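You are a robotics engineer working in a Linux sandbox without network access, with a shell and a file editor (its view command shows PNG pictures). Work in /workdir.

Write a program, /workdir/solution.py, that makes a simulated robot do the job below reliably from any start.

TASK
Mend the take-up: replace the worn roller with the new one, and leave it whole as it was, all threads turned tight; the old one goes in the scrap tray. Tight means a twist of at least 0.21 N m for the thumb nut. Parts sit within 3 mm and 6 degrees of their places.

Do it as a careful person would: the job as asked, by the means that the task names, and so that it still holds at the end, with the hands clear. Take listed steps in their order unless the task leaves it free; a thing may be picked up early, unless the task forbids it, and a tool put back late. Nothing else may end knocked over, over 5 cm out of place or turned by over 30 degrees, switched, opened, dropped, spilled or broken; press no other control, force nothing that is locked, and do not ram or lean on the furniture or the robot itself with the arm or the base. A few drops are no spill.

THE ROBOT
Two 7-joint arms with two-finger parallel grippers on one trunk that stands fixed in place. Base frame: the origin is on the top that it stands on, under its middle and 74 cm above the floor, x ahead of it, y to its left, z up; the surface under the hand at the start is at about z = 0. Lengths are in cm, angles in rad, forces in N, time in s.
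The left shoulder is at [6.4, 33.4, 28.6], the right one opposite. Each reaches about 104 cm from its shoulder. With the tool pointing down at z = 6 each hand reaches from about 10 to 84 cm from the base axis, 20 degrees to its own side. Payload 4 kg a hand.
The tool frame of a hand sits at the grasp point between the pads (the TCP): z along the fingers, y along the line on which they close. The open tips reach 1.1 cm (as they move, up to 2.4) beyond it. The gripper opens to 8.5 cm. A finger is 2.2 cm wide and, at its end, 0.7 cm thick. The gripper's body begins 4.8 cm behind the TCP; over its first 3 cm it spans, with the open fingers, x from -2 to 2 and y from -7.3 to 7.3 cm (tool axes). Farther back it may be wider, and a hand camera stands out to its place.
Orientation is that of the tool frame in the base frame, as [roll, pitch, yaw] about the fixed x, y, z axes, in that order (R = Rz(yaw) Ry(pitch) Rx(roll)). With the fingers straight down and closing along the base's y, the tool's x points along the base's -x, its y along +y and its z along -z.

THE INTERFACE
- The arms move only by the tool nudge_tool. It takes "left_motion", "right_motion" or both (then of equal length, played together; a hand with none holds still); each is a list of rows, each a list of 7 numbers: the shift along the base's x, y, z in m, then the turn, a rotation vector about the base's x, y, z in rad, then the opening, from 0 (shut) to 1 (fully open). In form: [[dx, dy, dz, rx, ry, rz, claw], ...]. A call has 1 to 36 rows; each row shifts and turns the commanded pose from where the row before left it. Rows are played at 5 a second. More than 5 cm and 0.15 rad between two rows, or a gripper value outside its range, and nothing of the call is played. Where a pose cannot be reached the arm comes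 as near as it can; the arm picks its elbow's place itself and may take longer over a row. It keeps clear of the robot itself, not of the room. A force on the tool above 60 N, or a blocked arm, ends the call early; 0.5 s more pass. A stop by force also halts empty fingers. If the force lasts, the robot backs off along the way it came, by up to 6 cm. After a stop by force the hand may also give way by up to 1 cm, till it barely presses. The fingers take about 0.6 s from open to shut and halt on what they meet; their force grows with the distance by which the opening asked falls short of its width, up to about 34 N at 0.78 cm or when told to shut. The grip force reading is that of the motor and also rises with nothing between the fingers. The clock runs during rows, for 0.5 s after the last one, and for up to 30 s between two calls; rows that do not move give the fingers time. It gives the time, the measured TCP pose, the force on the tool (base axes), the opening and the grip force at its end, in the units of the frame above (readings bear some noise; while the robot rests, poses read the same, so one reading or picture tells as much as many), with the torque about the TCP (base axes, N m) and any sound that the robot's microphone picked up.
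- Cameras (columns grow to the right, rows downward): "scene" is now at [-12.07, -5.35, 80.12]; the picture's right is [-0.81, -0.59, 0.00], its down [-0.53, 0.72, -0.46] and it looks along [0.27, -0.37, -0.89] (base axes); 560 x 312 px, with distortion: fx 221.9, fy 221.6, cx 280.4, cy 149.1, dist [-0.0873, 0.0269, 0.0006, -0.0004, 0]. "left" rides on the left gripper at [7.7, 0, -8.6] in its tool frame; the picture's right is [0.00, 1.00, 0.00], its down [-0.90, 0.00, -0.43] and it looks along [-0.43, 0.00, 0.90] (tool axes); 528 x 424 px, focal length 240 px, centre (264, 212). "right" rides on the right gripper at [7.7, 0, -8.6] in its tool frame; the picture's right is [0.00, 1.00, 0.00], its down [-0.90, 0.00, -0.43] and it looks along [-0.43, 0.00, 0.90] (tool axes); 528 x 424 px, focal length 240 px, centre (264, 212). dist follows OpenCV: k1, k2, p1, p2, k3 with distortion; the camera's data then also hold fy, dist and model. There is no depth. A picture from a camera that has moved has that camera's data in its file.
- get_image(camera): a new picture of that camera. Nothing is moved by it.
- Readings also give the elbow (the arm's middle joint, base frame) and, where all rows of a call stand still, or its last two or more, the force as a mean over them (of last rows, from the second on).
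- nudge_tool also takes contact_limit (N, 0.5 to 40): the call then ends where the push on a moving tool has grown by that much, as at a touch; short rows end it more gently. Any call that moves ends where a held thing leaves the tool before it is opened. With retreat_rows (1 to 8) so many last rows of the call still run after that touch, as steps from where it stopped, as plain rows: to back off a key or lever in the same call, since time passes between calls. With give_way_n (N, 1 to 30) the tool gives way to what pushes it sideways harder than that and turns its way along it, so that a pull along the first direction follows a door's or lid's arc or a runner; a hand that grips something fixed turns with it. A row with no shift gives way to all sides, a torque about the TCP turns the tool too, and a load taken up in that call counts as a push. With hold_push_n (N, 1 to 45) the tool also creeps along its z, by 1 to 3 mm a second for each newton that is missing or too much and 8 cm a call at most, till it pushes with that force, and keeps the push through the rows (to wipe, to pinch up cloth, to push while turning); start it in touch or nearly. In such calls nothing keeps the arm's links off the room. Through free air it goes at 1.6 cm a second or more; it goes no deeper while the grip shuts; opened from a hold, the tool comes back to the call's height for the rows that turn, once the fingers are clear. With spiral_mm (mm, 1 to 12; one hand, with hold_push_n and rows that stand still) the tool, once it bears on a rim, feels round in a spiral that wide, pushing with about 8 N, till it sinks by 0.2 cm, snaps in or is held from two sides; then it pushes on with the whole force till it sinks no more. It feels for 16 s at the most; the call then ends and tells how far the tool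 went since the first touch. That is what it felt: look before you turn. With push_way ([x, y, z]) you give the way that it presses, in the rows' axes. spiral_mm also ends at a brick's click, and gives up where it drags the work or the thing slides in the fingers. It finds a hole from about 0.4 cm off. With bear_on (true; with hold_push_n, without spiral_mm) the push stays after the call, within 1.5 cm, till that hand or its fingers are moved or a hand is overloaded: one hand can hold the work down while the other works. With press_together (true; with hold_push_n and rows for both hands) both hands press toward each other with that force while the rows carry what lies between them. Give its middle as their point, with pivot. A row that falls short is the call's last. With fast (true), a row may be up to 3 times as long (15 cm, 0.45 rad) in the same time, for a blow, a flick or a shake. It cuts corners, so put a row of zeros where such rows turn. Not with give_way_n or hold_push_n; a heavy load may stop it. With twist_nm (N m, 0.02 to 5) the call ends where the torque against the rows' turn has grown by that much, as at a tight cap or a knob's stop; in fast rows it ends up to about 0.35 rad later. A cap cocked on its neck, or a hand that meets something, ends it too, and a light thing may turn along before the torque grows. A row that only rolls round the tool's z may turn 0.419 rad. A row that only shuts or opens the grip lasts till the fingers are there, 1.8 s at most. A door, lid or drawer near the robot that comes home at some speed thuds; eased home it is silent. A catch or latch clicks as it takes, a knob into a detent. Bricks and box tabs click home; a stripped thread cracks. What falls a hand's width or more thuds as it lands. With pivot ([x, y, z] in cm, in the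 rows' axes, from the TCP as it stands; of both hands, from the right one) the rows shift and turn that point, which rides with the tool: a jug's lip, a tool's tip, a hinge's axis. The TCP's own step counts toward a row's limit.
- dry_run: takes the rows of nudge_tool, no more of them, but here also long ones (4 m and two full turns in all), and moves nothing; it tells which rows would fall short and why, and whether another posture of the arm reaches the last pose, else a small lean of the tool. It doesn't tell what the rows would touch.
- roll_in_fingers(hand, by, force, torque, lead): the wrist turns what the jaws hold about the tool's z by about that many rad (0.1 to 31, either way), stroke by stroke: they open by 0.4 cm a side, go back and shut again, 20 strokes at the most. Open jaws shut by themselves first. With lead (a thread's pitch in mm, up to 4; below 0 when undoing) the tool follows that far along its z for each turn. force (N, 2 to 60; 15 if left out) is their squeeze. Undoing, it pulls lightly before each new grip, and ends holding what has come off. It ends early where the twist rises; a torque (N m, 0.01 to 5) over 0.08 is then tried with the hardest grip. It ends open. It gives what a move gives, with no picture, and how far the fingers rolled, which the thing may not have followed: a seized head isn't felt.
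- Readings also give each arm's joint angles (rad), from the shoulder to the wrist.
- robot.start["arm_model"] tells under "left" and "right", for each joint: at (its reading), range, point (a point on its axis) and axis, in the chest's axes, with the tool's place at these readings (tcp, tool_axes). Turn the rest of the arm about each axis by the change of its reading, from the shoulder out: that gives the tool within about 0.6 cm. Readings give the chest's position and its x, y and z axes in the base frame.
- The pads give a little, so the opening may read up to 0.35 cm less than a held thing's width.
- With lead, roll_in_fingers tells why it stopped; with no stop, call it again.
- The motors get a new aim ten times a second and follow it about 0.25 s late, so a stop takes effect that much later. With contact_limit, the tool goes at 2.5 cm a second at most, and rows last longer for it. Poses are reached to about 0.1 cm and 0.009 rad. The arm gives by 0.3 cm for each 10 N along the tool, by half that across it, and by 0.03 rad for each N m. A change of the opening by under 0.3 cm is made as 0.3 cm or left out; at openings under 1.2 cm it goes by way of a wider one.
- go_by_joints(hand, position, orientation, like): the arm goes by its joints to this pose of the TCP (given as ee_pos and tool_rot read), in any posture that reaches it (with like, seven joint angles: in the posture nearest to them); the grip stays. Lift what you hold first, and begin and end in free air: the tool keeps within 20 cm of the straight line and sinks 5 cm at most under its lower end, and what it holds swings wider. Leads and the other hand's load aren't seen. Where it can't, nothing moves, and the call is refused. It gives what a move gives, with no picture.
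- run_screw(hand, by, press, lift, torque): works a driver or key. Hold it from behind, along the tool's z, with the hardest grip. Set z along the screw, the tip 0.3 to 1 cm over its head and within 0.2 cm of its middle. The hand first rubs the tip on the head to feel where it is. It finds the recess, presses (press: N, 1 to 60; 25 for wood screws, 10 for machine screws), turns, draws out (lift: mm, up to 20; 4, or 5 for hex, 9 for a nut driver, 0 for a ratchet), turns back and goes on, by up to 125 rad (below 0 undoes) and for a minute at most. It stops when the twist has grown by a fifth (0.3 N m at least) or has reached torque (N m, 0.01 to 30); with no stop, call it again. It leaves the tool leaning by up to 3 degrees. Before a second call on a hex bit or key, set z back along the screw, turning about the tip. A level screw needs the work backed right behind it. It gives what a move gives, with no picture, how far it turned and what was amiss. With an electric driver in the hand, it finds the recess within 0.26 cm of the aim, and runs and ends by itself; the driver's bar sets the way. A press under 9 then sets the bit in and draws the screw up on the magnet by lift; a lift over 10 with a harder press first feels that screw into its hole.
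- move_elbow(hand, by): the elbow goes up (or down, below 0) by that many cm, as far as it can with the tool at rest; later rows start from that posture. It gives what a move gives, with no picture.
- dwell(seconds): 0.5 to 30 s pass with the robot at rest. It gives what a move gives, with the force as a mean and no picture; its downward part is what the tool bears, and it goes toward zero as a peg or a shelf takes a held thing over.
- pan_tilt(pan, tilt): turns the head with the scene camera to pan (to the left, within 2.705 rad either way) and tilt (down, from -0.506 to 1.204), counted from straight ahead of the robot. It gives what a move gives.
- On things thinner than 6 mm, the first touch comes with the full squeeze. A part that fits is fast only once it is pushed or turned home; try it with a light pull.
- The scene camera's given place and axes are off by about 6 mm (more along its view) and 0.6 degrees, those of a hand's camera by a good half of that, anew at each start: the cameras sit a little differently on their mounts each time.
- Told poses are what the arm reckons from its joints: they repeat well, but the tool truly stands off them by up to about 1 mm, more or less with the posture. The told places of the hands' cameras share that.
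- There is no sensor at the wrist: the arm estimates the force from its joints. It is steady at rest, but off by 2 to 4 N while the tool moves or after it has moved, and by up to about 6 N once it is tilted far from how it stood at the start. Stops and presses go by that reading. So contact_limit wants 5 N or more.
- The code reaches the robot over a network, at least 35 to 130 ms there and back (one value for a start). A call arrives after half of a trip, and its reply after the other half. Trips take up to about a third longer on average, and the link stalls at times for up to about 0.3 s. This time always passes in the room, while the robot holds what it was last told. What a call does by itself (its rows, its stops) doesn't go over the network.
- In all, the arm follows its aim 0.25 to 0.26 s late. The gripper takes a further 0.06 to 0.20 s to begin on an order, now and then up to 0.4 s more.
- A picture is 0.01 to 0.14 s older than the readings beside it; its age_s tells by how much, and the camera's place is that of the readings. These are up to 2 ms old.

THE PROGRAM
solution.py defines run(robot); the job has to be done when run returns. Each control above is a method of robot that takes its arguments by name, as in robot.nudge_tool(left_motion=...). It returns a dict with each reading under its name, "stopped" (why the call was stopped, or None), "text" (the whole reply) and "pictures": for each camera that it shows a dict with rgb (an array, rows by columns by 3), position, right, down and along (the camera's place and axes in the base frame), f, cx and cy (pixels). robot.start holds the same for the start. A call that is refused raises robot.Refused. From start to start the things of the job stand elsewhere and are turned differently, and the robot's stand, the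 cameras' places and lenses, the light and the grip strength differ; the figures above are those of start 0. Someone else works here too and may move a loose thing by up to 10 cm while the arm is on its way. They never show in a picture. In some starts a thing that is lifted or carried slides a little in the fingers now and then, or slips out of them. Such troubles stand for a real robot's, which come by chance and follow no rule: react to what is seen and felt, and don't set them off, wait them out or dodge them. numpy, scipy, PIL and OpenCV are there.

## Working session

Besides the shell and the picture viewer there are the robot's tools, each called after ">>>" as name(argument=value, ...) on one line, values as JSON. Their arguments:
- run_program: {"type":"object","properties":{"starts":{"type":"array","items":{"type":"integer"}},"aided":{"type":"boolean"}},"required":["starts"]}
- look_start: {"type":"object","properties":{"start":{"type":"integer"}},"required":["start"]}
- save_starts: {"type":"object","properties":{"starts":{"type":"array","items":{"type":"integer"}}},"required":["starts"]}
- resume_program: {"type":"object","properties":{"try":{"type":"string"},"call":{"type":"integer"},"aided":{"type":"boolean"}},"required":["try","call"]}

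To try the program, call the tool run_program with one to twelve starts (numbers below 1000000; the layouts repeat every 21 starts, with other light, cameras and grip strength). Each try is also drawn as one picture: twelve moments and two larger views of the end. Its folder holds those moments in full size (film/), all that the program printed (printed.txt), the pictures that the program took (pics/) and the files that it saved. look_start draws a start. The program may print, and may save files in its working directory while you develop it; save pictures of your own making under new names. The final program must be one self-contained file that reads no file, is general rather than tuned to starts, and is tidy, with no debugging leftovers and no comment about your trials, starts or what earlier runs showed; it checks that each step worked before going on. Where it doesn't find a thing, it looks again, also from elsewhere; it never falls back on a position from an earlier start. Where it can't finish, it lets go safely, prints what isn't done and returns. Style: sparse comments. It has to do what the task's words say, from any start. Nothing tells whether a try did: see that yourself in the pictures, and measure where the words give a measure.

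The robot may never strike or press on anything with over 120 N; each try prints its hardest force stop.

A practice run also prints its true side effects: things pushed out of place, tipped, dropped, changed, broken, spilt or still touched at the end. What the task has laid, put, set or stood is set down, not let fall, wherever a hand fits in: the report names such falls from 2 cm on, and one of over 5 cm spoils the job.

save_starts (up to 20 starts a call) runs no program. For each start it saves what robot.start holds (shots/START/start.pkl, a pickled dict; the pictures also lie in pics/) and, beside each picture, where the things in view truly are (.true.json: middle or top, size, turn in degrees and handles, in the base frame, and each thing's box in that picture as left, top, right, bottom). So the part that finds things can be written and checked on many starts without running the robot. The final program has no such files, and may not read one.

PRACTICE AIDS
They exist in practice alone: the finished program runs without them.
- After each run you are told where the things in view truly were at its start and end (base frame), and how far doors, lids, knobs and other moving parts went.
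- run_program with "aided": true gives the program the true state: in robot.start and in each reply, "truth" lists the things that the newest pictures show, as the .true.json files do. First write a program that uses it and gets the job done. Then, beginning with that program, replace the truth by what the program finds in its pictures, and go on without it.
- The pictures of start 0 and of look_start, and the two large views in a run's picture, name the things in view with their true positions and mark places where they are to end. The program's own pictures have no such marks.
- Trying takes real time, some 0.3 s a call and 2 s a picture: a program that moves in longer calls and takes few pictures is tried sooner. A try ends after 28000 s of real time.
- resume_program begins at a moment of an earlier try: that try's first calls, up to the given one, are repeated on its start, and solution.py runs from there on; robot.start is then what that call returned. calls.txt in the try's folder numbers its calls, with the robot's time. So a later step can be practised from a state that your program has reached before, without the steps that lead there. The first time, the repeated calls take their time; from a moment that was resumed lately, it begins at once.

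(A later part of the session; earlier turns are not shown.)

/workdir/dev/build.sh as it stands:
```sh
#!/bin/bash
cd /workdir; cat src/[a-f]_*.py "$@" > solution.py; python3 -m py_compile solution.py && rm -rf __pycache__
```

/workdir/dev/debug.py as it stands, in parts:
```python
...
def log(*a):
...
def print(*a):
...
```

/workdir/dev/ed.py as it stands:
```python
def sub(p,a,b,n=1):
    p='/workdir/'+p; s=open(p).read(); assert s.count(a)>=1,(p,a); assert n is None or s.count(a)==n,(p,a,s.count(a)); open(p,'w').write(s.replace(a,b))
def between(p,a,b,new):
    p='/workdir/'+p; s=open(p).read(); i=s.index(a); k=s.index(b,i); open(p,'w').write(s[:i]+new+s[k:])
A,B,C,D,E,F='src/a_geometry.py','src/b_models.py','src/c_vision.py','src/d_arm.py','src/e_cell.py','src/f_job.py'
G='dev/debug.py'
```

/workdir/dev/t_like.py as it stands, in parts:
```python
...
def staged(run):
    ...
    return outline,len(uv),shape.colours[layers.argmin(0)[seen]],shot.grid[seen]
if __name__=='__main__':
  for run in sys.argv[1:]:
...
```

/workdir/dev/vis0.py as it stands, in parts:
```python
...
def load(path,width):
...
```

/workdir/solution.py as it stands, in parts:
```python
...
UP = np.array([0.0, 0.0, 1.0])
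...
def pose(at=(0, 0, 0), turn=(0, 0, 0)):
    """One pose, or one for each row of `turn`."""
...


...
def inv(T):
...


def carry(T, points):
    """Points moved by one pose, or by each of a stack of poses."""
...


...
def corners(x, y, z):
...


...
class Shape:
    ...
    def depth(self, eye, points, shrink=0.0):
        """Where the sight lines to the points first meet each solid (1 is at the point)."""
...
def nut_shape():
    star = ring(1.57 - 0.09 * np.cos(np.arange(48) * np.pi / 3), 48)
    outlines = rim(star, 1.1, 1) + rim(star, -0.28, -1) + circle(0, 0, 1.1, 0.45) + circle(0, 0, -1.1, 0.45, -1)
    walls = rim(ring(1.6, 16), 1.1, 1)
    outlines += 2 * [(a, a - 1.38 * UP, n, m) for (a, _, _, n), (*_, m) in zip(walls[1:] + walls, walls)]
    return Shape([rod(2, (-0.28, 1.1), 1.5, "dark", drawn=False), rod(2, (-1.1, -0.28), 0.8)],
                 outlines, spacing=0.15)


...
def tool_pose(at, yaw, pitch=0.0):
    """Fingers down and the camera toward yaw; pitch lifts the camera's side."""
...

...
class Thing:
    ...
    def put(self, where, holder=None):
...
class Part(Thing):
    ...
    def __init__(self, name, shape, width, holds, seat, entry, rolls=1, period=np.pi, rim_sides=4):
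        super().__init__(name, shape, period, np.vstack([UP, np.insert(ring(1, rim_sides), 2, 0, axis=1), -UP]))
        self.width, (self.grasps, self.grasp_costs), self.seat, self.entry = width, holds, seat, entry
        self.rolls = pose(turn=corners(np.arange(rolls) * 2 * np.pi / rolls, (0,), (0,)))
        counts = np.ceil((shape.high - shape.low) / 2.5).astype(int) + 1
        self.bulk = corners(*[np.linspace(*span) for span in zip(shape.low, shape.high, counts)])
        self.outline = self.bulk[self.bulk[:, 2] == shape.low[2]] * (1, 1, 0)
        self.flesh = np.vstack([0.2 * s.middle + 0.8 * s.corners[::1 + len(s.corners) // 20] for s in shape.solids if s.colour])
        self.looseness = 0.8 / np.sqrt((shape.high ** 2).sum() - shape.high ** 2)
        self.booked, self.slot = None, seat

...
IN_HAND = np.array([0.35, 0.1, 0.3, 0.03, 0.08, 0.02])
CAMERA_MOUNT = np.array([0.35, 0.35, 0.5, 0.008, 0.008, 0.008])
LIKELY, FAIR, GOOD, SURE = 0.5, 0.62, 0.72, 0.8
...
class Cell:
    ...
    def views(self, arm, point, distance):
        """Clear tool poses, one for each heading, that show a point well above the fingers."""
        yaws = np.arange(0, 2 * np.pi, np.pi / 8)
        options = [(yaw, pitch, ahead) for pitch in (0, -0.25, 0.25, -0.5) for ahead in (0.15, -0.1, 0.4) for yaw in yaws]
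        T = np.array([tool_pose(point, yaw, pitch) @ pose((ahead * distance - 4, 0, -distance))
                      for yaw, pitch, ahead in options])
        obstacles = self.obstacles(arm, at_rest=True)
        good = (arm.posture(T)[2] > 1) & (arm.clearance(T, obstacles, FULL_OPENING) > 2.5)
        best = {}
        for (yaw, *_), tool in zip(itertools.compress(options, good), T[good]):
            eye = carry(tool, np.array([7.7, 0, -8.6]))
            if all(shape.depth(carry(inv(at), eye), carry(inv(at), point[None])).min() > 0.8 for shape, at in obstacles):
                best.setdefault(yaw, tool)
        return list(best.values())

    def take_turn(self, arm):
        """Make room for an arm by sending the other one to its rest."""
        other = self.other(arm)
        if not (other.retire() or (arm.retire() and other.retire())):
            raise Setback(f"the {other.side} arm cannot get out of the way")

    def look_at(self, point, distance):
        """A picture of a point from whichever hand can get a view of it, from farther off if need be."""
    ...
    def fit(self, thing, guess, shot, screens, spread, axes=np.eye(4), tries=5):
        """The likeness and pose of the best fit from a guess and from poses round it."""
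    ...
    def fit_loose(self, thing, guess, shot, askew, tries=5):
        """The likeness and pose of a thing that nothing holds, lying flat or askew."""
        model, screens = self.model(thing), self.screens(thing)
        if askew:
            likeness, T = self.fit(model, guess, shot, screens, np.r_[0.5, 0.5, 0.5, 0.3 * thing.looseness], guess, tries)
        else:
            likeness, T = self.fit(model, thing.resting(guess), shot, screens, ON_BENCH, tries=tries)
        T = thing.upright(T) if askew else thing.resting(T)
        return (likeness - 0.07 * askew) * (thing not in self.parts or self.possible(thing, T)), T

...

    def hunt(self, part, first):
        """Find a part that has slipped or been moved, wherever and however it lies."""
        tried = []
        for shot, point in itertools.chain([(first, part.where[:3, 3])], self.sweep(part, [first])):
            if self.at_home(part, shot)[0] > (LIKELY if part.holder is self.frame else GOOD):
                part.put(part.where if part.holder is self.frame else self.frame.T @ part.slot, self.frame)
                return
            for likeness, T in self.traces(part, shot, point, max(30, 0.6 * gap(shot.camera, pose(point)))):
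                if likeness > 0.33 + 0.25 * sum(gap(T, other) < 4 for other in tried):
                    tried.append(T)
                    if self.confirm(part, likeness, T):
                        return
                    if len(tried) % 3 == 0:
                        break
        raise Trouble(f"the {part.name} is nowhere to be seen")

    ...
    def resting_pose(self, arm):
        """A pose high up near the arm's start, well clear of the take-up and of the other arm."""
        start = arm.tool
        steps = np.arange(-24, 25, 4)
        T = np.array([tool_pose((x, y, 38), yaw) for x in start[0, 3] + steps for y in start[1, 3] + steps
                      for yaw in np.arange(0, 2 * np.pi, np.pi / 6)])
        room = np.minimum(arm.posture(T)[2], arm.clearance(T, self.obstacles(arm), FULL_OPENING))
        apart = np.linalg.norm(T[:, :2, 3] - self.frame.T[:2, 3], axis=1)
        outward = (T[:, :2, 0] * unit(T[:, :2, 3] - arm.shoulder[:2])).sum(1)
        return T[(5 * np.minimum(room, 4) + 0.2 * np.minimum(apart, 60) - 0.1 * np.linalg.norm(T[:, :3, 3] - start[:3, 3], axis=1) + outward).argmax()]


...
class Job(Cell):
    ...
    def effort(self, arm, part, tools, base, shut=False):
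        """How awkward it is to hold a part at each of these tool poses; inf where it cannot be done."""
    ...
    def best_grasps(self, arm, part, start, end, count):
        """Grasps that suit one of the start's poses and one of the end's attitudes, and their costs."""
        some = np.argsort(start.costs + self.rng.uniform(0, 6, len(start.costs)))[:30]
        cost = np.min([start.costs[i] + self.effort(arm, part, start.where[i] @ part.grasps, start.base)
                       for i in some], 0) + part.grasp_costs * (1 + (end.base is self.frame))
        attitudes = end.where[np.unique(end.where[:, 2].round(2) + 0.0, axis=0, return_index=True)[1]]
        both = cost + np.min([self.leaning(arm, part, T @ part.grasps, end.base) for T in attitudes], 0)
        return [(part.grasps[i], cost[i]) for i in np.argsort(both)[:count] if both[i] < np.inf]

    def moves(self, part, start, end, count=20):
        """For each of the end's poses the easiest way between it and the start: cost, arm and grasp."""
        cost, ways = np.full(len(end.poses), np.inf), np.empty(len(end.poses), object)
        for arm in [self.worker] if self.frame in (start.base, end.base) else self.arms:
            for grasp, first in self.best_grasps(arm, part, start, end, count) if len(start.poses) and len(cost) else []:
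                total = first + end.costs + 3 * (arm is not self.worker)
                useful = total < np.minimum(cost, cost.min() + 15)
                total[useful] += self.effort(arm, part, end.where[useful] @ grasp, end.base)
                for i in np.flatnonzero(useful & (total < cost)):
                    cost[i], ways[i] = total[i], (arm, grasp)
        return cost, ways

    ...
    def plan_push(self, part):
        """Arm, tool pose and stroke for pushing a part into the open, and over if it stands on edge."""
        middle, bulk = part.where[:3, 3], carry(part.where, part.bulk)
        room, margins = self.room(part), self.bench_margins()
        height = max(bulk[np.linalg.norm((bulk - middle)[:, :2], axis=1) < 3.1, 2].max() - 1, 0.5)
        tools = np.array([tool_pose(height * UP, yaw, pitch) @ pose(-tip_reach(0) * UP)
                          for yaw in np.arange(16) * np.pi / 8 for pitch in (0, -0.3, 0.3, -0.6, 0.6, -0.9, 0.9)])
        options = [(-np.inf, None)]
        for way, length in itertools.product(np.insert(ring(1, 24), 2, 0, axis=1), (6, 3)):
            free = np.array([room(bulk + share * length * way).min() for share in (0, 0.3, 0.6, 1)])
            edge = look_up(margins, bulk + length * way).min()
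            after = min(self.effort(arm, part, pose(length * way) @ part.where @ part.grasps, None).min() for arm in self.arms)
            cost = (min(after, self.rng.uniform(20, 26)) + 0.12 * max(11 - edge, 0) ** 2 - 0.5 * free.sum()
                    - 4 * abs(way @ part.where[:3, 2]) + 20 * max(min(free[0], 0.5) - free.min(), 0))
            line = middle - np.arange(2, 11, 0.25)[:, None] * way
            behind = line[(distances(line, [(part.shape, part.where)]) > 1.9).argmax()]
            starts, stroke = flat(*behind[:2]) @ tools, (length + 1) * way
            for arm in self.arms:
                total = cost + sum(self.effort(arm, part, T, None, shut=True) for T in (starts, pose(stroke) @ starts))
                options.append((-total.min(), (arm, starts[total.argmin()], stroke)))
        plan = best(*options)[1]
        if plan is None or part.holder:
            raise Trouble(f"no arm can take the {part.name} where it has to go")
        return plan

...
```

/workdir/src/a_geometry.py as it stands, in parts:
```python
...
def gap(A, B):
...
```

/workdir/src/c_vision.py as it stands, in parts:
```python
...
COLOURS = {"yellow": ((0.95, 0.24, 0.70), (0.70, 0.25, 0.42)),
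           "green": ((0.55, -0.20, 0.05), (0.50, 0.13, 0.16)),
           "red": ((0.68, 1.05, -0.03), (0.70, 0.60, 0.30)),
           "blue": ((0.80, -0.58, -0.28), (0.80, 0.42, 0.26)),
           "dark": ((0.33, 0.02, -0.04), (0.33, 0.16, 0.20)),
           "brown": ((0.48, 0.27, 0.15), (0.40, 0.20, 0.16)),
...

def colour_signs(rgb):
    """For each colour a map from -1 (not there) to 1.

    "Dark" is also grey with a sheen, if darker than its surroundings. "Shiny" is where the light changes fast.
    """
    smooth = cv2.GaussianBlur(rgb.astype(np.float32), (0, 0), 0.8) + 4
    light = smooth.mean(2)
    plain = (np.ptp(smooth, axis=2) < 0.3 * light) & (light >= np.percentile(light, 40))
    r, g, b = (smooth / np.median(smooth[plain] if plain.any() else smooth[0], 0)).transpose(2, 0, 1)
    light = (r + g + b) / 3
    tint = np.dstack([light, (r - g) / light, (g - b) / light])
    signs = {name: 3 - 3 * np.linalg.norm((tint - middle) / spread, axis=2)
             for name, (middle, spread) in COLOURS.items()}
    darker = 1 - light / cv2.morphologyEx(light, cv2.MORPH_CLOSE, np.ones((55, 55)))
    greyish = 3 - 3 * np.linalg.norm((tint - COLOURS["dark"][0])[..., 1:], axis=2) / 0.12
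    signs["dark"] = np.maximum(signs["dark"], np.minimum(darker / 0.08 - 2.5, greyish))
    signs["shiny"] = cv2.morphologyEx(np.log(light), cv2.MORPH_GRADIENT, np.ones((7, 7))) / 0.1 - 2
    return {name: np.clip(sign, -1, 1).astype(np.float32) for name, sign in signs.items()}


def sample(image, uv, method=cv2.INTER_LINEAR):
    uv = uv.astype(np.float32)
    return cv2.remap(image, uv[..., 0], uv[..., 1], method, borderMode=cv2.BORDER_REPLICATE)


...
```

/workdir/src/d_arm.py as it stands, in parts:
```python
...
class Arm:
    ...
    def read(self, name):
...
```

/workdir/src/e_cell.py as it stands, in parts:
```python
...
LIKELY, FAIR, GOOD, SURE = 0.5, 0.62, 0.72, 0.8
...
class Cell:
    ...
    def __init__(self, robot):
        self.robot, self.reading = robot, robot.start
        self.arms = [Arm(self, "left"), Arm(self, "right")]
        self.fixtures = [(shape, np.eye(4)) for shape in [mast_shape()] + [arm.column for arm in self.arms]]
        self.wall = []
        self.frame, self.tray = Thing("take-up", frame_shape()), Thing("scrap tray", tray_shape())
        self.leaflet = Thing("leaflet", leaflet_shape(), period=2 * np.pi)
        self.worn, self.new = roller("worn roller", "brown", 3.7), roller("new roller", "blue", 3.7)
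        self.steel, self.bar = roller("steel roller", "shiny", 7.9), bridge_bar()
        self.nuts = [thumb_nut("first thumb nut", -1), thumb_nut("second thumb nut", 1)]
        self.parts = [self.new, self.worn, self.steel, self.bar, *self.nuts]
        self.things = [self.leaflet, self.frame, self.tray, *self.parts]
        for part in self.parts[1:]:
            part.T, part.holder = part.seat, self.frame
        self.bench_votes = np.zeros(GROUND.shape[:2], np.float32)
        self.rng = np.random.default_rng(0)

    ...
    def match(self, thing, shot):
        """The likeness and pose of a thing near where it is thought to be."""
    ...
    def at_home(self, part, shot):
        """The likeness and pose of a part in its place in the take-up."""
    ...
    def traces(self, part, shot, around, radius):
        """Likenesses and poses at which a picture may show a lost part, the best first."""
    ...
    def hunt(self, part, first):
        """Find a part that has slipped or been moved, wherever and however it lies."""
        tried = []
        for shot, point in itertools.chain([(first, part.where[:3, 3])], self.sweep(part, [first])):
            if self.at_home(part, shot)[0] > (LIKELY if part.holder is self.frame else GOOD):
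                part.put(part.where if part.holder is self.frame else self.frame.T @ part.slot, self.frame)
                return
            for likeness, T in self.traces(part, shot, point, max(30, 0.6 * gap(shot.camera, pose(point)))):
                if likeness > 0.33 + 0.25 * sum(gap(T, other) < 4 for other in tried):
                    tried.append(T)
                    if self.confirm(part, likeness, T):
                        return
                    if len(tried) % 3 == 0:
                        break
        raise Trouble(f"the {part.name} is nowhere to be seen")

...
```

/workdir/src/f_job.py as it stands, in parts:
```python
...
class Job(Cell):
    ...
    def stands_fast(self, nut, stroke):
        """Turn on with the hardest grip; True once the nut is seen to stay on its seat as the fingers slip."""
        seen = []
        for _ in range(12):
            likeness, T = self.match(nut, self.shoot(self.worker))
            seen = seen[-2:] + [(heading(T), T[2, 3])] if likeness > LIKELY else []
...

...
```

View /tmp/m.png

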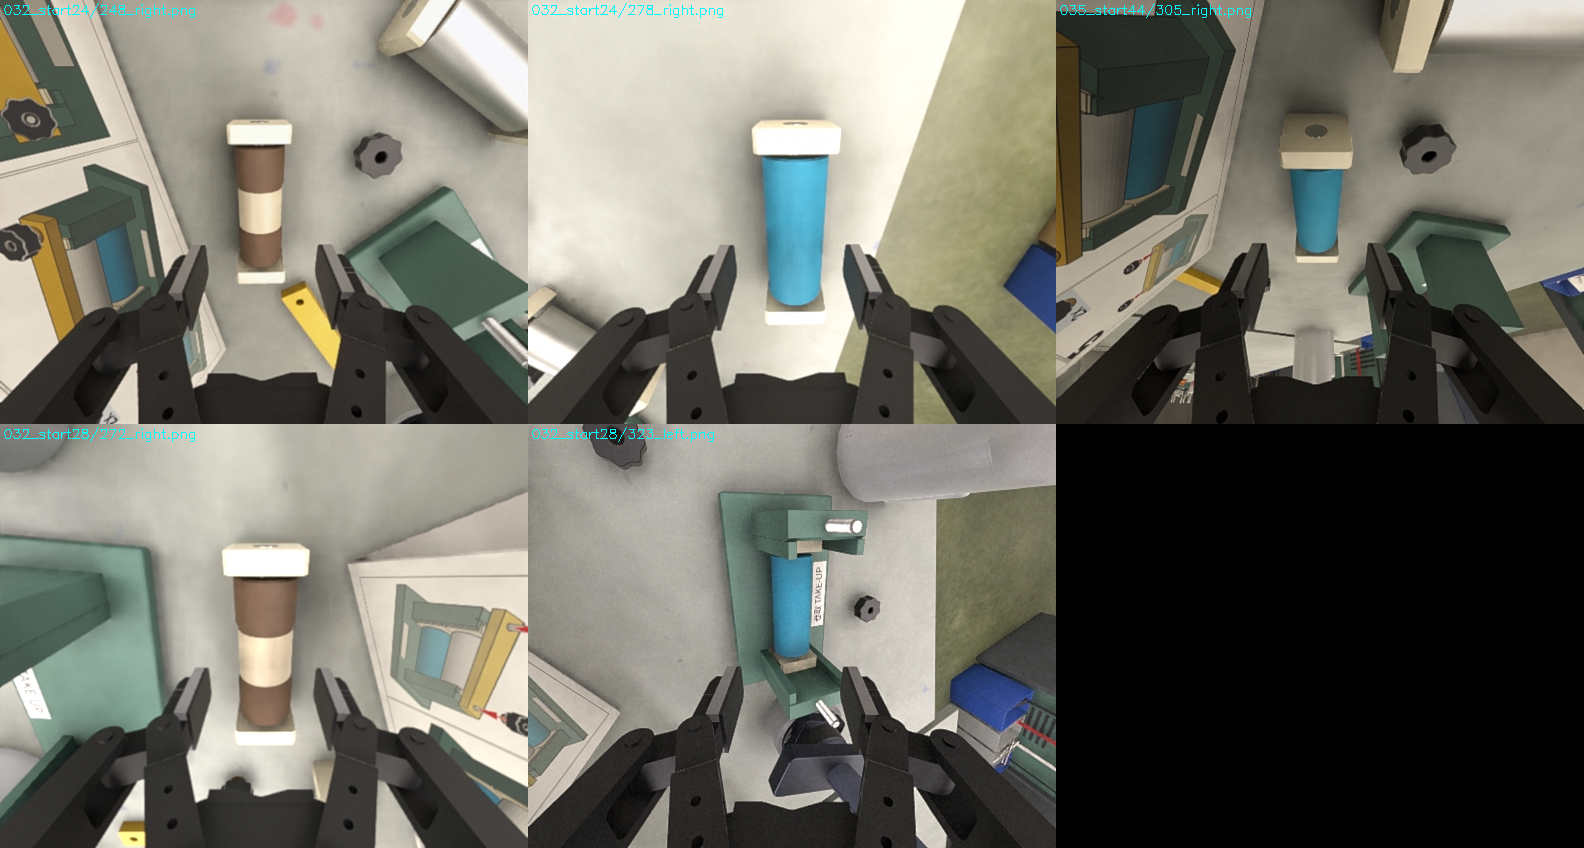

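```bash
cd /workdir; export OMP_NUM_THREADS=1 OPENBLAS_NUM_THREADS=1; pkill -f t_like.py; cat > /tmp/t6.py <<'E'
exec(open('/workdir/dev/t_like.py').read().split("if __name__")[0])
src=open('/workdir/src/c_vision.py').read(); a=src.index('def colour_signs'); src=src[a:src.index('def sample')]
def variant(extra):
    ns=dict(globals()); exec(src.replace('    return {name: np.clip',extra+'    return {name: np.clip'),ns); return ns['colour_signs']
def ex(t,clip): return f'''    glare=np.minimum((light/cv2.morphologyEx(light, cv2.MORPH_OPEN, np.ones((55, 55)))-1)/{t}-2,3-3*np.linalg.norm(tint[...,1:],axis=2)/0.15)
    if {clip}: glare=np.minimum(glare,(smooth.mean(2)-225)/15)
    signs["shiny"]=np.minimum(np.maximum(signs["shiny"],glare),-signs["blue"]); signs["cream"]=np.maximum(signs["cream"],glare)
'''
V={'old':variant(''),'g.1':variant(ex(0.1,0)),'clip':variant(ex(0.06,1))}
D=[x for f in sorted(glob.glob('/tmp/like_*.pkl')) for x in pickle.load(open(f,'rb')) if x[1]=='steel roller' and x[0]=='bench' and x[7]>150 and x[4]>20]
import collections
by=collections.defaultdict(list)
for x in D: by[x[2].split('/pics')[0]].append(x[2])
rng=np.random.default_rng(0); k=int(sys.argv[1])
for run in sorted(by)[k::2]:
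    sel=set(rng.permutation(by[run])[:8 if '55' in run else 3])
    for j,tm,p,seen,get in staged(run):
        if p not in sel: continue
        T0=j.steel.T.copy(); row=[]
        for name,f in V.items():
            colour_signs=f; shot=get(); j.rng=np.random.default_rng(0)
            tr=j.traces(j.steel,shot,T0[:3,3]+(5,5,0),30)
            good=[l for l,T in tr if gap(T,T0)<1]; bad=[l for l,T in tr if gap(T,T0)>4]
            row+= [max(good,default=0),max(bad,default=0)]
        print(run[5:],tm,*['%.2f'%x for x in row],flush=True)
E
python /tmp/t6.py 0 > /tmp/o0.txt 2>&1 & python /tmp/t6.py 1 > /tmp/o1.txt 2>&1; wait; cat /tmp/o0.txt /tmp/o1.txt | python -c "
import sys,numpy as np
L=[l.split() for l in sys.stdin]; a=np.array([[float(x) for x in l[2:]] for l in L]); print(len(a))
for i,n in enumerate(['old','g.1','clip']): print(n,'true',np.percentile(a[:,2*i],[0,5,20,50]),'false',np.percentile(a[:,2*i+1],[50,80,95,100]),'top',(a[:,2*i]>a[:,2*i+1]).mean())
for l,r in zip(L,a):
    if r[::2].min()<0.6: print(*l)
"
```

```text
Still running in the background as job /tmp/bash_jobs.1000/e7d1a9564fa8 (pid 8168).
```

```bash
cat /tmp/bash_jobs.1000/e7d1a9564fa8/stdout /tmp/bash_jobs.1000/e7d1a9564fa8/stderr | tail -40
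```

```text
73
old true [0.   0.   0.71 0.85] false [0.38  0.5   0.588 0.73 ] top 0.8767123287671232
g.1 true [0.    0.    0.668 0.85 ] false [0.52  0.57  0.716 0.8  ] top 0.8082191780821918
clip true [0.    0.    0.808 0.87 ] false [0.42  0.5   0.586 0.73 ] top 0.9178082191780822
032_start23 604.0 0.92 0.50 0.00 0.56 0.91 0.57
032_start25 507.8 0.69 0.52 0.00 0.62 0.69 0.29
032_start27 450.5 0.00 0.27 0.00 0.57 0.00 0.35
033_start39 478.1 0.00 0.32 0.00 0.45 0.00 0.35
035_start45 555.5 0.94 0.38 0.00 0.56 0.63 0.35
035_start45 571.4 0.94 0.44 0.00 0.52 0.94 0.42
035_start45 573.4 0.78 0.38 0.00 0.58 0.72 0.35
035_start47 636.9 0.92 0.25 0.00 0.76 0.92 0.39
035_start51 536.5 0.00 0.42 0.00 0.48 0.00 0.47
035_start55 518.7 0.45 0.23 0.79 0.30 0.79 0.26
035_start55 712.2 0.49 0.50 0.77 0.52 0.77 0.52
035_start55 880.0 0.00 0.43 0.00 0.52 0.85 0.50
032_start24 513.6 0.00 0.46 0.00 0.80 0.00 0.70
033_start38 719.0 0.00 0.58 0.00 0.51 0.00 0.47
033_start38 722.9 0.00 0.42 0.00 0.44 0.00 0.50
035_start44 564.5 0.00 0.36 0.00 0.52 0.77 0.46
```

```bash
cd /workdir; cat > /tmp/e2.py <<'E'
exec(open('dev/ed.py').read())
sub(C,'''    "Dark" is also grey with a sheen, if darker than its surroundings. "Shiny" is where the light changes fast.
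''','''    "Dark" is also grey with a sheen, if darker than its surroundings. "Shiny" is where the light changes fast.
    Both shiny and cream things may be washed out by glare.
''')
between(C,'    darker = 1 - light','    return {name: np.clip','''    darker, lighter = (np.abs(light / cv2.morphologyEx(light, how, np.ones((55, 55))) - 1)
                       for how in (cv2.MORPH_CLOSE, cv2.MORPH_OPEN))
    greyish = 3 - 3 * np.linalg.norm((tint - COLOURS["dark"][0])[..., 1:], axis=2) / 0.12
    whitish = 3 - 3 * np.linalg.norm(tint[..., 1:], axis=2) / 0.15
    glare = np.min([lighter / 0.06 - 2, whitish, (smooth.mean(2) - 225) / 15], 0)
    sheen = cv2.morphologyEx(np.log(light), cv2.MORPH_GRADIENT, np.ones((7, 7))) / 0.1 - 2
    signs["dark"] = np.maximum(signs["dark"], np.minimum(darker / 0.08 - 2.5, greyish))
    signs["cream"] = np.maximum(signs["cream"], glare)
    signs["shiny"] = np.minimum(np.maximum(sheen, glare), -signs["blue"])
''')
sub(E,'''            if self.at_home(part, shot)[0] > (LIKELY if part.holder is self.frame else GOOD):
''','''            close = gap(shot.camera, self.frame.T) < 40
            if close and self.at_home(part, shot)[0] > (LIKELY if part.holder is self.frame else GOOD):
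''')
sub(F,'''        for _ in range(12):
            likeness, T = self.match(nut''','''        for _ in range(20):
            likeness, T = self.match(nut''')
E
python /tmp/e2.py; dev/build.sh dev/debug.py; awk 'length>120 {print FILENAME":"FNR": "length}' src/*.py
```

```text
src/b_models.py:168: 128
src/e_cell.py:92: 122
src/e_cell.py:100: 121
src/e_cell.py:161: 122
src/e_cell.py:359: 151
src/f_job.py:100: 121
src/f_job.py:133: 127
```

```bash
cd /workdir; cat > /tmp/e3.py <<'E'
exec(open('dev/ed.py').read())
sub(E,'''            close = gap(shot.camera, self.frame.T) < 40
            if close and self.at_home(part, shot)[0] > (LIKELY if part.holder is self.frame else GOOD):
                part.put(part.where if part.holder is self.frame else self.frame.T @ part.slot, self.frame)
                return
''','''            if self.back_home(part, shot):
                return
''')
sub(E,'''    def hunt(self, part, first):''','''    def back_home(self, part, shot):
        """True if a close look shows a lost part in its place in the take-up."""
        likeness = self.at_home(part, shot)[0]
        if likeness > LIKELY and gap(shot.camera, self.frame.T) > 40:
            shot = self.look_at(carry(self.frame.T, part.seat[:3, 3]), 16)
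            likeness = self.at_home(part, shot)[0] if shot else 0
        if likeness > GOOD and part.holder is not self.frame:
            part.T, part.holder = part.slot, self.frame
        return likeness > LIKELY and part.holder is self.frame

    def hunt(self, part, first):''')
sub(B,'''        self.flesh = np.vstack([0.2 * s.middle + 0.8 * s.corners[::1 + len(s.corners) // 20] for s in shape.solids if s.colour])
''','''        self.flesh = np.vstack([0.2 * s.middle + 0.8 * s.corners[::1 + len(s.corners) // 20]
                                for s in shape.solids if s.colour])
''')
sub(B,'''    outlines += 2 * [(a, a - 1.38 * UP, n, m) for (a, _, _, n), (*_, m) in zip(walls[1:] + walls, walls)]
''','''    flanks = [(a, a - 1.38 * UP, n, m) for (a, _, _, n), (*_, m) in zip(walls[1:] + walls, walls)]
    outlines += 2 * flanks  # short as they are, they tell its tilt
''')
sub(E,'''        options = [(yaw, pitch, ahead) for pitch in (0, -0.25, 0.25, -0.5) for ahead in (0.15, -0.1, 0.4) for yaw in yaws]
        T = np.array([tool_pose(point, yaw, pitch) @ pose((ahead * distance - 4, 0, -distance))
                      for yaw, pitch, ahead in options])
''','''        options = list(itertools.product((0, -0.25, 0.25, -0.5), (0.15, -0.1, 0.4), yaws))
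        T = np.array([tool_pose(point, yaw, pitch) @ pose((ahead * distance - 4, 0, -distance))
                      for pitch, ahead, yaw in options])
''')
between(E,'''        best = {}
        for (yaw''','''    def take_turn''','''        views = {}
        for (*_, yaw), tool in zip(itertools.compress(options, good), T[good]):
            eye = carry(tool, CAMERA)
            sights = (shape.depth(carry(inv(at), eye), carry(inv(at), point[None])) for shape, at in obstacles)
            if all(sight.min() > 0.8 for sight in sights):
                views.setdefault(yaw, tool)
        return list(views.values())

''')
sub(E,'CAMERA_MOUNT = ','CAMERA = np.array([7.7, 0, -8.6])  # in the tool frame\nCAMERA_MOUNT = ')
sub(E,'''            likeness, T = self.fit(model, guess, shot, screens, np.r_[0.5, 0.5, 0.5, 0.3 * thing.looseness], guess, tries)
''','''            spread = np.r_[0.5, 0.5, 0.5, 0.3 * thing.looseness]
            likeness, T = self.fit(model, guess, shot, screens, spread, guess, tries)
''')
sub(E,'''        apart = np.linalg.norm(T[:, :2, 3] - self.frame.T[:2, 3], axis=1)
''','''        away = np.linalg.norm(T[:, :2, 3] - self.frame.T[:2, 3], axis=1)
        way = np.linalg.norm(T[:, :3, 3] - start[:3, 3], axis=1)
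''')
sub(E,'''0.2 * np.minimum(apart, 60) - 0.1 * np.linalg.norm(T[:, :3, 3] - start[:3, 3], axis=1) + outward''','0.2 * np.minimum(away, 60) - 0.1 * way + outward')
sub(F,'''            for grasp, first in self.best_grasps(arm, part, start, end, count) if len(start.poses) and len(cost) else []:
''','''            for grasp, first in self.best_grasps(arm, part, start, end, count):
''')
sub(F,'''        some = np.argsort(start.costs''','''        if not (len(start.poses) and len(end.poses)):
            return []
        some = np.argsort(start.costs''')
sub(F,'''            after = min(self.effort(arm, part, pose(length * way) @ part.where @ part.grasps, None).min() for arm in self.arms)
''','''            holds = pose(length * way) @ part.where @ part.grasps
            after = min(self.effort(arm, part, holds, None).min() for arm in self.arms)
''')
E
python /tmp/e3.py; dev/build.sh dev/debug.py; awk 'length>120 {print FILENAME":"FNR": "length}' src/*.py; python -m pyflakes solution.py 2>&1 | head
```

```text
python3.13: No module named pyflakes
```

>>> run_program(starts=[45,55,56,54,57,58,59,60,61,62,42,43], aided=true)

```text
start 45: the program ran to its end; ended at 1263 s after 604 calls; force stops 0; side effects: none; picture: runs/037_start45/film.png
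truly, at the start (base frame, cm): take-up frame middle [12.5, -17.0, 6.5], turned -17.0 degrees; new roller middle [25.0, -54.7, 2.1], turned -37.0 degrees; steel roller middle [12.5, -17.0, 7.9], turned -17.0 degrees; bridge bar middle [12.5, -17.0, 10.7], turned -17.0 degrees; thumb nut middle [5.3, -14.7, 12.4], turned -17.0 degrees; thumb nut middle [19.7, -19.2, 12.4], turned -17.0 degrees; scrap tray top [47.2, -39.0, 0.4], turned -45.0 degrees; take-up leaflet middle [48.5, -5.9, 13.3], turned -50.0 degrees; scrap tray middle [47.2, -39.0, 1.4], turned -45.0 degrees
truly, at the end (base frame, cm): take-up frame middle [12.5, -16.9, 6.5], turned -18.0 degrees; steel roller middle [12.5, -16.9, 7.9], turned -18.0 degrees; bridge bar middle [12.5, -17.0, 10.7], turned -18.0 degrees; thumb nut middle [5.3, -14.6, 12.4], turned 85.0 degrees; thumb nut middle [19.6, -19.2, 12.4], turned -91.0 degrees; worn roller middle [47.2, -39.0, 2.5], turned 135.0 degrees; scrap tray top [47.2, -39.0, 0.4], turned -45.0 degrees; take-up leaflet middle [48.5, -5.9, 13.3], turned -50.0 degrees
875 Trying again: the first thumb nut slipped out of the fingers.
961 Trying again: the first thumb nut did not stay where it was put.
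1259 The take-up is mended.

start 55: the program ran to its end; ended at 1011 s after 475 calls; force stops 0; side effects: none; picture: runs/037_start55/film.png
truly, at the start (base frame, cm): take-up frame middle [12.8, -15.2, 6.5], turned -42.0 degrees; new roller middle [20.7, -42.6, 2.1], turned -18.0 degrees; steel roller middle [12.8, -15.2, 7.9], turned -42.0 degrees; bridge bar middle [12.8, -15.2, 10.7], turned -42.0 degrees; thumb nut middle [7.2, -10.2, 12.4], turned -42.0 degrees; thumb nut middle [18.4, -20.2, 12.4], turned -42.0 degrees; scrap tray top [47.2, -39.0, 0.4], turned -45.0 degrees; take-up leaflet middle [41.0, -5.4, 13.3], turned -40.0 degrees; scrap tray middle [47.2, -39.0, 1.4], turned -45.0 degrees
truly, at the end (base frame, cm): take-up frame middle [12.8, -15.1, 6.5], turned -42.0 degrees; new roller middle [12.8, -15.2, 3.7], turned -42.0 degrees; steel roller middle [12.8, -15.2, 7.9], turned -42.0 degrees; bridge bar middle [12.9, -15.2, 10.7], turned -42.0 degrees; thumb nut middle [7.3, -10.1, 12.4], turned 60.0 degrees; thumb nut middle [18.4, -20.2, 12.4], turned 37.0 degrees; worn roller middle [47.3, -39.0, 2.5], turned -45.0 degrees; scrap tray top [47.2, -39.0, 0.4], turned -45.0 degrees; take-up leaflet middle [41.0, -5.4, 13.3], turned -40.0 degrees
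1005 The take-up is mended.

start 56: the program ran to its end; ended at 1070 s after 519 calls; force stops 0; side effects: none; picture: runs/037_start56/film.png
truly, at the start (base frame, cm): take-up frame middle [11.6, -16.1, 6.5], turned -13.0 degrees; new roller middle [35.3, -47.3, 2.1], turned -24.0 degrees; steel roller middle [11.6, -16.1, 7.9], turned -13.0 degrees; bridge bar middle [11.6, -16.1, 10.7], turned -13.0 degrees; thumb nut middle [4.3, -14.4, 12.4], turned -13.0 degrees; thumb nut middle [18.9, -17.9, 12.4], turned -13.0 degrees; scrap tray top [47.2, -39.0, 0.4], turned -45.0 degrees; take-up leaflet middle [31.9, -6.3, 13.3], turned -45.0 degrees; scrap tray middle [47.2, -39.0, 1.4], turned -45.0 degrees
truly, at the end (base frame, cm): take-up frame middle [11.6, -16.1, 6.5], turned -14.0 degrees; new roller middle [11.5, -16.1, 3.7], turned -14.0 degrees; steel roller middle [11.6, -16.1, 7.9], turned -14.0 degrees; bridge bar middle [11.6, -16.1, 10.7], turned -13.0 degrees; thumb nut middle [4.3, -14.3, 12.4], turned 67.0 degrees; thumb nut middle [18.9, -17.9, 12.4], turned 94.0 degrees; worn roller middle [47.3, -39.1, 2.5], turned 135.0 degrees; scrap tray top [47.2, -39.0, 0.4], turned -45.0 degrees; take-up leaflet middle [31.9, -6.3, 13.3], turned -45.0 degrees; scrap tray middle [47.2, -39.0, 1.4], turned -45.0 degrees
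653 Trying again: the bridge bar is not where it was.
solution.py:584: RuntimeWarning: invalid value encountered in divide
  outline = np.bincount(i[seen], hits, len(poses)) / np.bincount(i, 0.25 + 0.75 * seen, len(poses))
1066 The take-up is mended.

start 54: the program ran to its end; ended at 1056 s after 506 calls; force stops 0; side effects: none; picture: runs/037_start54/film.png
truly, at the start (base frame, cm): take-up frame middle [14.1, -17.8, 6.5], turned -32.0 degrees; new roller middle [21.0, -48.5, 2.1], turned -62.0 degrees; steel roller middle [14.1, -17.8, 7.9], turned -32.0 degrees; bridge bar middle [14.1, -17.8, 10.7], turned -32.0 degrees; thumb nut middle [7.7, -13.9, 12.4], turned -32.0 degrees; thumb nut middle [20.5, -21.8, 12.4], turned -32.0 degrees; worn roller middle [14.1, -17.8, 3.7], turned -32.0 degrees; scrap tray top [47.2, -39.0, 0.4], turned -45.0 degrees; take-up leaflet middle [45.4, -8.4, 13.3], turned -52.0 degrees; scrap tray middle [47.2, -39.0, 1.4], turned -45.0 degrees
truly, at the end (base frame, cm): take-up frame middle [14.1, -17.8, 6.5], turned -32.0 degrees; steel roller middle [14.1, -17.8, 7.9], turned -31.0 degrees; bridge bar middle [14.1, -17.9, 10.7], turned -32.0 degrees; thumb nut middle [7.7, -13.9, 12.4], turned 71.0 degrees; thumb nut middle [20.5, -21.8, 12.4], turned -15.0 degrees; worn roller middle [47.3, -39.0, 2.5], turned -45.0 degrees; scrap tray top [47.2, -39.0, 0.4], turned -45.0 degrees; take-up leaflet middle [45.4, -8.4, 13.3], turned -52.0 degrees
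475 Trying again: the worn roller is not where it was.
1052 The take-up is mended.

start 57: the program ran to its end; ended at 1113 s after 579 calls; force stops 0; side effects: none; picture: runs/037_start57/film.png
truly, at the start (base frame, cm): take-up frame middle [11.5, -18.8, 6.5], turned -49.0 degrees; new roller middle [20.9, -50.2, 2.1], turned -65.0 degrees; steel roller middle [11.5, -18.8, 7.9], turned -49.0 degrees; bridge bar middle [11.5, -18.8, 10.7], turned -49.0 degrees; thumb nut middle [6.6, -13.1, 12.4], turned -49.0 degrees; thumb nut middle [16.3, -24.5, 12.4], turned -49.0 degrees; worn roller middle [11.5, -18.8, 3.7], turned -49.0 degrees; scrap tray top [47.2, -39.0, 0.4], turned -45.0 degrees; take-up leaflet middle [51.1, -14.2, 13.3], turned -50.0 degrees; scrap tray middle [47.2, -39.0, 1.4], turned -45.0 degrees
truly, at the end (base frame, cm): take-up frame middle [11.5, -18.8, 6.5], turned -49.0 degrees; new roller middle [11.5, -18.8, 3.7], turned -49.0 degrees; steel roller middle [11.5, -18.8, 7.9], turned -49.0 degrees; bridge bar middle [11.5, -18.8, 10.7], turned -49.0 degrees; thumb nut middle [6.6, -13.1, 12.4], turned -32.0 degrees; thumb nut middle [16.4, -24.5, 12.4], turned 13.0 degrees; worn roller middle [47.0, -39.0, 2.5], turned -45.0 degrees; scrap tray top [47.2, -39.0, 0.4], turned -45.0 degrees; take-up leaflet middle [51.1, -14.2, 13.3], turned -50.0 degrees
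1107 The take-up is mended.

start 58: the program ran to its end; ended at 1026 s after 496 calls; force stops 0; side effects: none; picture: runs/037_start58/film.png
truly, at the start (base frame, cm): take-up frame middle [14.3, -21.4, 6.5], turned -46.0 degrees; new roller middle [30.3, -48.4, 2.1], turned -37.0 degrees; steel roller middle [14.3, -21.4, 7.9], turned -46.0 degrees; bridge bar middle [14.3, -21.4, 10.7], turned -46.0 degrees; thumb nut middle [9.1, -16.0, 12.4], turned -46.0 degrees; thumb nut middle [19.6, -26.7, 12.4], turned -46.0 degrees; worn roller middle [14.3, -21.4, 3.7], turned -46.0 degrees; scrap tray top [47.2, -39.0, 0.4], turned -45.0 degrees; take-up leaflet middle [34.7, -2.6, 13.3], turned -44.0 degrees; scrap tray middle [47.2, -39.0, 1.4], turned -45.0 degrees
truly, at the end (base frame, cm): take-up frame middle [14.3, -21.3, 6.5], turned -46.0 degrees; new roller middle [14.3, -21.4, 3.7], turned -46.0 degrees; steel roller middle [14.3, -21.4, 7.9], turned -46.0 degrees; bridge bar middle [14.4, -21.3, 10.7], turned -46.0 degrees; thumb nut middle [9.1, -16.0, 12.4], turned 58.0 degrees; thumb nut middle [19.6, -26.7, 12.4], turned -58.0 degrees; worn roller middle [47.0, -38.8, 2.5], turned -45.0 degrees; scrap tray top [47.2, -39.0, 0.4], turned -45.0 degrees; take-up leaflet middle [34.7, -2.6, 13.3], turned -44.0 degrees
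1021 The take-up is mended.

start 59: the program ran to its end; ended at 1168 s after 593 calls; force stops 0; side effects: none; picture: runs/037_start59/film.png
truly, at the start (base frame, cm): take-up frame middle [9.1, -16.8, 6.5], turned -48.0 degrees; new roller middle [20.0, -48.1, 2.1], turned -78.0 degrees; steel roller middle [9.1, -16.8, 7.9], turned -48.0 degrees; bridge bar middle [9.1, -16.8, 10.7], turned -48.0 degrees; thumb nut middle [4.1, -11.2, 12.4], turned -48.0 degrees; thumb nut middle [14.1, -22.4, 12.4], turned -48.0 degrees; worn roller middle [9.1, -16.8, 3.7], turned -48.0 degrees; scrap tray top [47.2, -39.0, 0.4], turned -45.0 degrees; take-up leaflet middle [47.4, -5.1, 13.3], turned -48.0 degrees; scrap tray middle [47.2, -39.0, 1.4], turned -45.0 degrees
truly, at the end (base frame, cm): take-up frame middle [9.1, -16.7, 6.5], turned -49.0 degrees; new roller middle [9.1, -16.7, 3.7], turned -49.0 degrees; steel roller middle [9.2, -16.8, 7.9], turned -48.0 degrees; bridge bar middle [9.2, -16.8, 10.7], turned -49.0 degrees; thumb nut middle [4.2, -11.1, 12.4], turned -174.0 degrees; thumb nut middle [14.1, -22.4, 12.4], turned -51.0 degrees; worn roller middle [47.1, -38.7, 2.5], turned -44.0 degrees; scrap tray top [47.2, -39.0, 0.4], turned -45.0 degrees; take-up leaflet middle [47.4, -5.1, 13.3], turned -48.0 degrees; scrap tray middle [47.2, -39.0, 1.4], turned -45.0 degrees
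729 Trying again: the second thumb nut is not where it was.
1161 The take-up is mended.

start 60: the program ran to its end; ended at 1036 s after 473 calls; force stops 0; side effects: none; picture: runs/037_start60/film.png
truly, at the start (base frame, cm): take-up frame middle [13.0, -19.5, 6.5], turned -34.0 degrees; new roller middle [25.4, -37.5, 2.1], turned -24.0 degrees; steel roller middle [13.0, -19.5, 7.9], turned -34.0 degrees; bridge bar middle [13.0, -19.5, 10.7], turned -34.0 degrees; thumb nut middle [6.8, -15.3, 12.4], turned -34.0 degrees; thumb nut middle [19.3, -23.7, 12.4], turned -34.0 degrees; scrap tray top [47.2, -39.0, 0.4], turned -45.0 degrees; take-up leaflet middle [51.0, -12.1, 13.3], turned -50.0 degrees; scrap tray middle [47.2, -39.0, 1.4], turned -45.0 degrees
truly, at the end (base frame, cm): take-up frame middle [13.0, -19.4, 6.5], turned -34.0 degrees; new roller middle [13.1, -19.5, 3.7], turned -34.0 degrees; steel roller middle [13.1, -19.5, 7.9], turned -34.0 degrees; bridge bar middle [13.0, -19.6, 10.7], turned -34.0 degrees; thumb nut middle [6.8, -15.3, 12.4], turned 70.0 degrees; thumb nut middle [19.3, -23.6, 12.4], turned -22.0 degrees; worn roller middle [47.2, -39.0, 2.5], turned -45.0 degrees; scrap tray top [47.2, -39.0, 0.4], turned -45.0 degrees; take-up leaflet middle [51.0, -12.1, 13.3], turned -50.0 degrees; scrap tray middle [47.2, -39.0, 1.4], turned -45.0 degrees
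1030 The take-up is mended.

start 61: the program ran to its end; ended at 991 s after 523 calls; force stops 0; side effects: none; picture: runs/037_start61/film.png
truly, at the start (base frame, cm): take-up frame middle [14.5, 13.8, 6.5], turned -75.0 degrees; new roller middle [3.0, -13.9, 2.1], turned -78.0 degrees; steel roller middle [14.5, 13.8, 7.9], turned -75.0 degrees; bridge bar middle [14.5, 13.8, 10.7], turned -75.0 degrees; thumb nut middle [12.5, 21.1, 12.4], turned -75.0 degrees; thumb nut middle [16.4, 6.6, 12.4], turned -75.0 degrees; worn roller middle [14.5, 13.8, 3.7], turned -75.0 degrees; scrap tray top [25.8, -31.0, 0.4], turned -90.0 degrees; take-up leaflet middle [49.3, -1.0, 13.3], turned -87.0 degrees
truly, at the end (base frame, cm): take-up frame middle [14.4, 13.8, 6.5], turned -74.0 degrees; new roller middle [14.4, 13.9, 3.7], turned -74.0 degrees; steel roller middle [14.4, 13.8, 7.9], turned -74.0 degrees; bridge bar middle [14.5, 13.8, 10.7], turned -74.0 degrees; thumb nut middle [12.4, 21.1, 12.4], turned -40.0 degrees; thumb nut middle [16.5, 6.6, 12.4], turned -53.0 degrees; worn roller middle [25.8, -31.0, 2.5], turned 90.0 degrees; scrap tray top [25.8, -31.0, 0.4], turned -90.0 degrees; take-up leaflet middle [49.3, -1.0, 13.3], turned -87.0 degrees; scrap tray middle [25.8, -31.0, 1.4], turned -90.0 degrees
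985 The take-up is mended.

start 62: the program ran to its end; ended at 979 s after 480 calls; force stops 0; side effects: none; picture: runs/037_start62/film.png
truly, at the start (base frame, cm): take-up frame middle [12.8, -18.5, 6.5], turned -35.0 degrees; new roller middle [21.6, -40.7, 2.1], turned -54.0 degrees; steel roller middle [12.8, -18.5, 7.9], turned -35.0 degrees; bridge bar middle [12.8, -18.5, 10.7], turned -35.0 degrees; thumb nut middle [6.6, -14.2, 12.4], turned -35.0 degrees; thumb nut middle [19.0, -22.8, 12.4], turned -35.0 degrees; scrap tray top [47.2, -39.0, 0.4], turned -45.0 degrees; take-up leaflet middle [48.9, -7.2, 13.3], turned -46.0 degrees; scrap tray middle [47.2, -39.0, 1.4], turned -45.0 degrees
truly, at the end (base frame, cm): take-up frame middle [12.8, -18.5, 6.5], turned -35.0 degrees; new roller middle [12.8, -18.5, 3.7], turned -35.0 degrees; steel roller middle [12.8, -18.5, 7.9], turned -35.0 degrees; bridge bar middle [12.8, -18.6, 10.7], turned -35.0 degrees; thumb nut middle [6.6, -14.2, 12.4], turned 68.0 degrees; thumb nut middle [19.0, -22.8, 12.4], turned 72.0 degrees; worn roller middle [47.0, -38.7, 2.5], turned -45.0 degrees; scrap tray top [47.2, -39.0, 0.4], turned -45.0 degrees; take-up leaflet middle [48.9, -7.2, 13.3], turned -46.0 degrees
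502 Trying again: the new roller is not where it was.
972 The take-up is mended.

start 42: the program ran to its end; ended at 1071 s after 576 calls; force stops 0; side effects: none; picture: runs/037_start42/film.png
truly, at the start (base frame, cm): take-up frame middle [11.8, -16.6, 6.5], turned -62.0 degrees; new roller middle [35.6, -47.1, 2.1], turned -80.0 degrees; steel roller middle [11.8, -16.6, 7.9], turned -62.0 degrees; bridge bar middle [11.8, -16.6, 10.7], turned -62.0 degrees; thumb nut middle [8.3, -10.0, 12.4], turned -62.0 degrees; thumb nut middle [15.2, -23.3, 12.4], turned -62.0 degrees; worn roller middle [11.8, -16.6, 3.7], turned -62.0 degrees; scrap tray top [47.2, -39.0, 0.4], turned -45.0 degrees; take-up leaflet middle [46.7, -7.3, 13.3], turned -41.0 degrees; scrap tray middle [47.2, -39.0, 1.4], turned -45.0 degrees
truly, at the end (base frame, cm): take-up frame middle [11.8, -16.7, 6.5], turned -62.0 degrees; new roller middle [11.8, -16.6, 3.7], turned -62.0 degrees; steel roller middle [11.8, -16.6, 7.9], turned -63.0 degrees; bridge bar middle [11.8, -16.6, 10.7], turned -63.0 degrees; thumb nut middle [8.3, -10.0, 12.4], turned 42.0 degrees; thumb nut middle [15.2, -23.3, 12.4], turned -175.0 degrees; worn roller middle [47.2, -39.0, 2.5], turned 135.0 degrees; scrap tray top [47.2, -39.0, 0.4], turned -45.0 degrees; take-up leaflet middle [46.7, -7.3, 13.3], turned -41.0 degrees; scrap tray middle [47.2, -39.0, 1.4], turned -45.0 degrees
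1066 The take-up is mended.

start 43: the program ran to its end; ended at 1113 s after 578 calls; force stops 0; side effects: none; picture: runs/037_start43/film.png
truly, at the start (base frame, cm): take-up frame middle [8.8, -15.3, 6.5], turned -60.0 degrees; new roller middle [32.7, -40.2, 2.1], turned -53.0 degrees; steel roller middle [8.8, -15.3, 7.9], turned -60.0 degrees; bridge bar middle [8.8, -15.3, 10.7], turned -60.0 degrees; thumb nut middle [5.1, -8.7, 12.4], turned -60.0 degrees; thumb nut middle [12.6, -21.8, 12.4], turned -60.0 degrees; worn roller middle [8.8, -15.3, 3.7], turned -60.0 degrees; scrap tray top [47.2, -39.0, 0.4], turned -45.0 degrees; take-up leaflet middle [36.6, -3.3, 13.3], turned -47.0 degrees; scrap tray middle [47.2, -39.0, 1.4], turned -45.0 degrees
truly, at the end (base frame, cm): take-up frame middle [8.9, -15.3, 6.5], turned -60.0 degrees; new roller middle [8.8, -15.2, 3.7], turned -60.0 degrees; steel roller middle [8.8, -15.2, 7.9], turned -60.0 degrees; bridge bar middle [8.8, -15.3, 10.7], turned -61.0 degrees; thumb nut middle [5.2, -8.7, 12.4], turned 51.0 degrees; thumb nut middle [12.6, -21.8, 12.4], turned 9.0 degrees; worn roller middle [47.3, -39.1, 2.5], turned -45.0 degrees; scrap tray top [47.2, -39.0, 0.4], turned -45.0 degrees; take-up leaflet middle [36.6, -3.3, 13.3], turned -47.0 degrees
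617 Trying again: the steel roller is not where it was.
1108 The take-up is mended.
```

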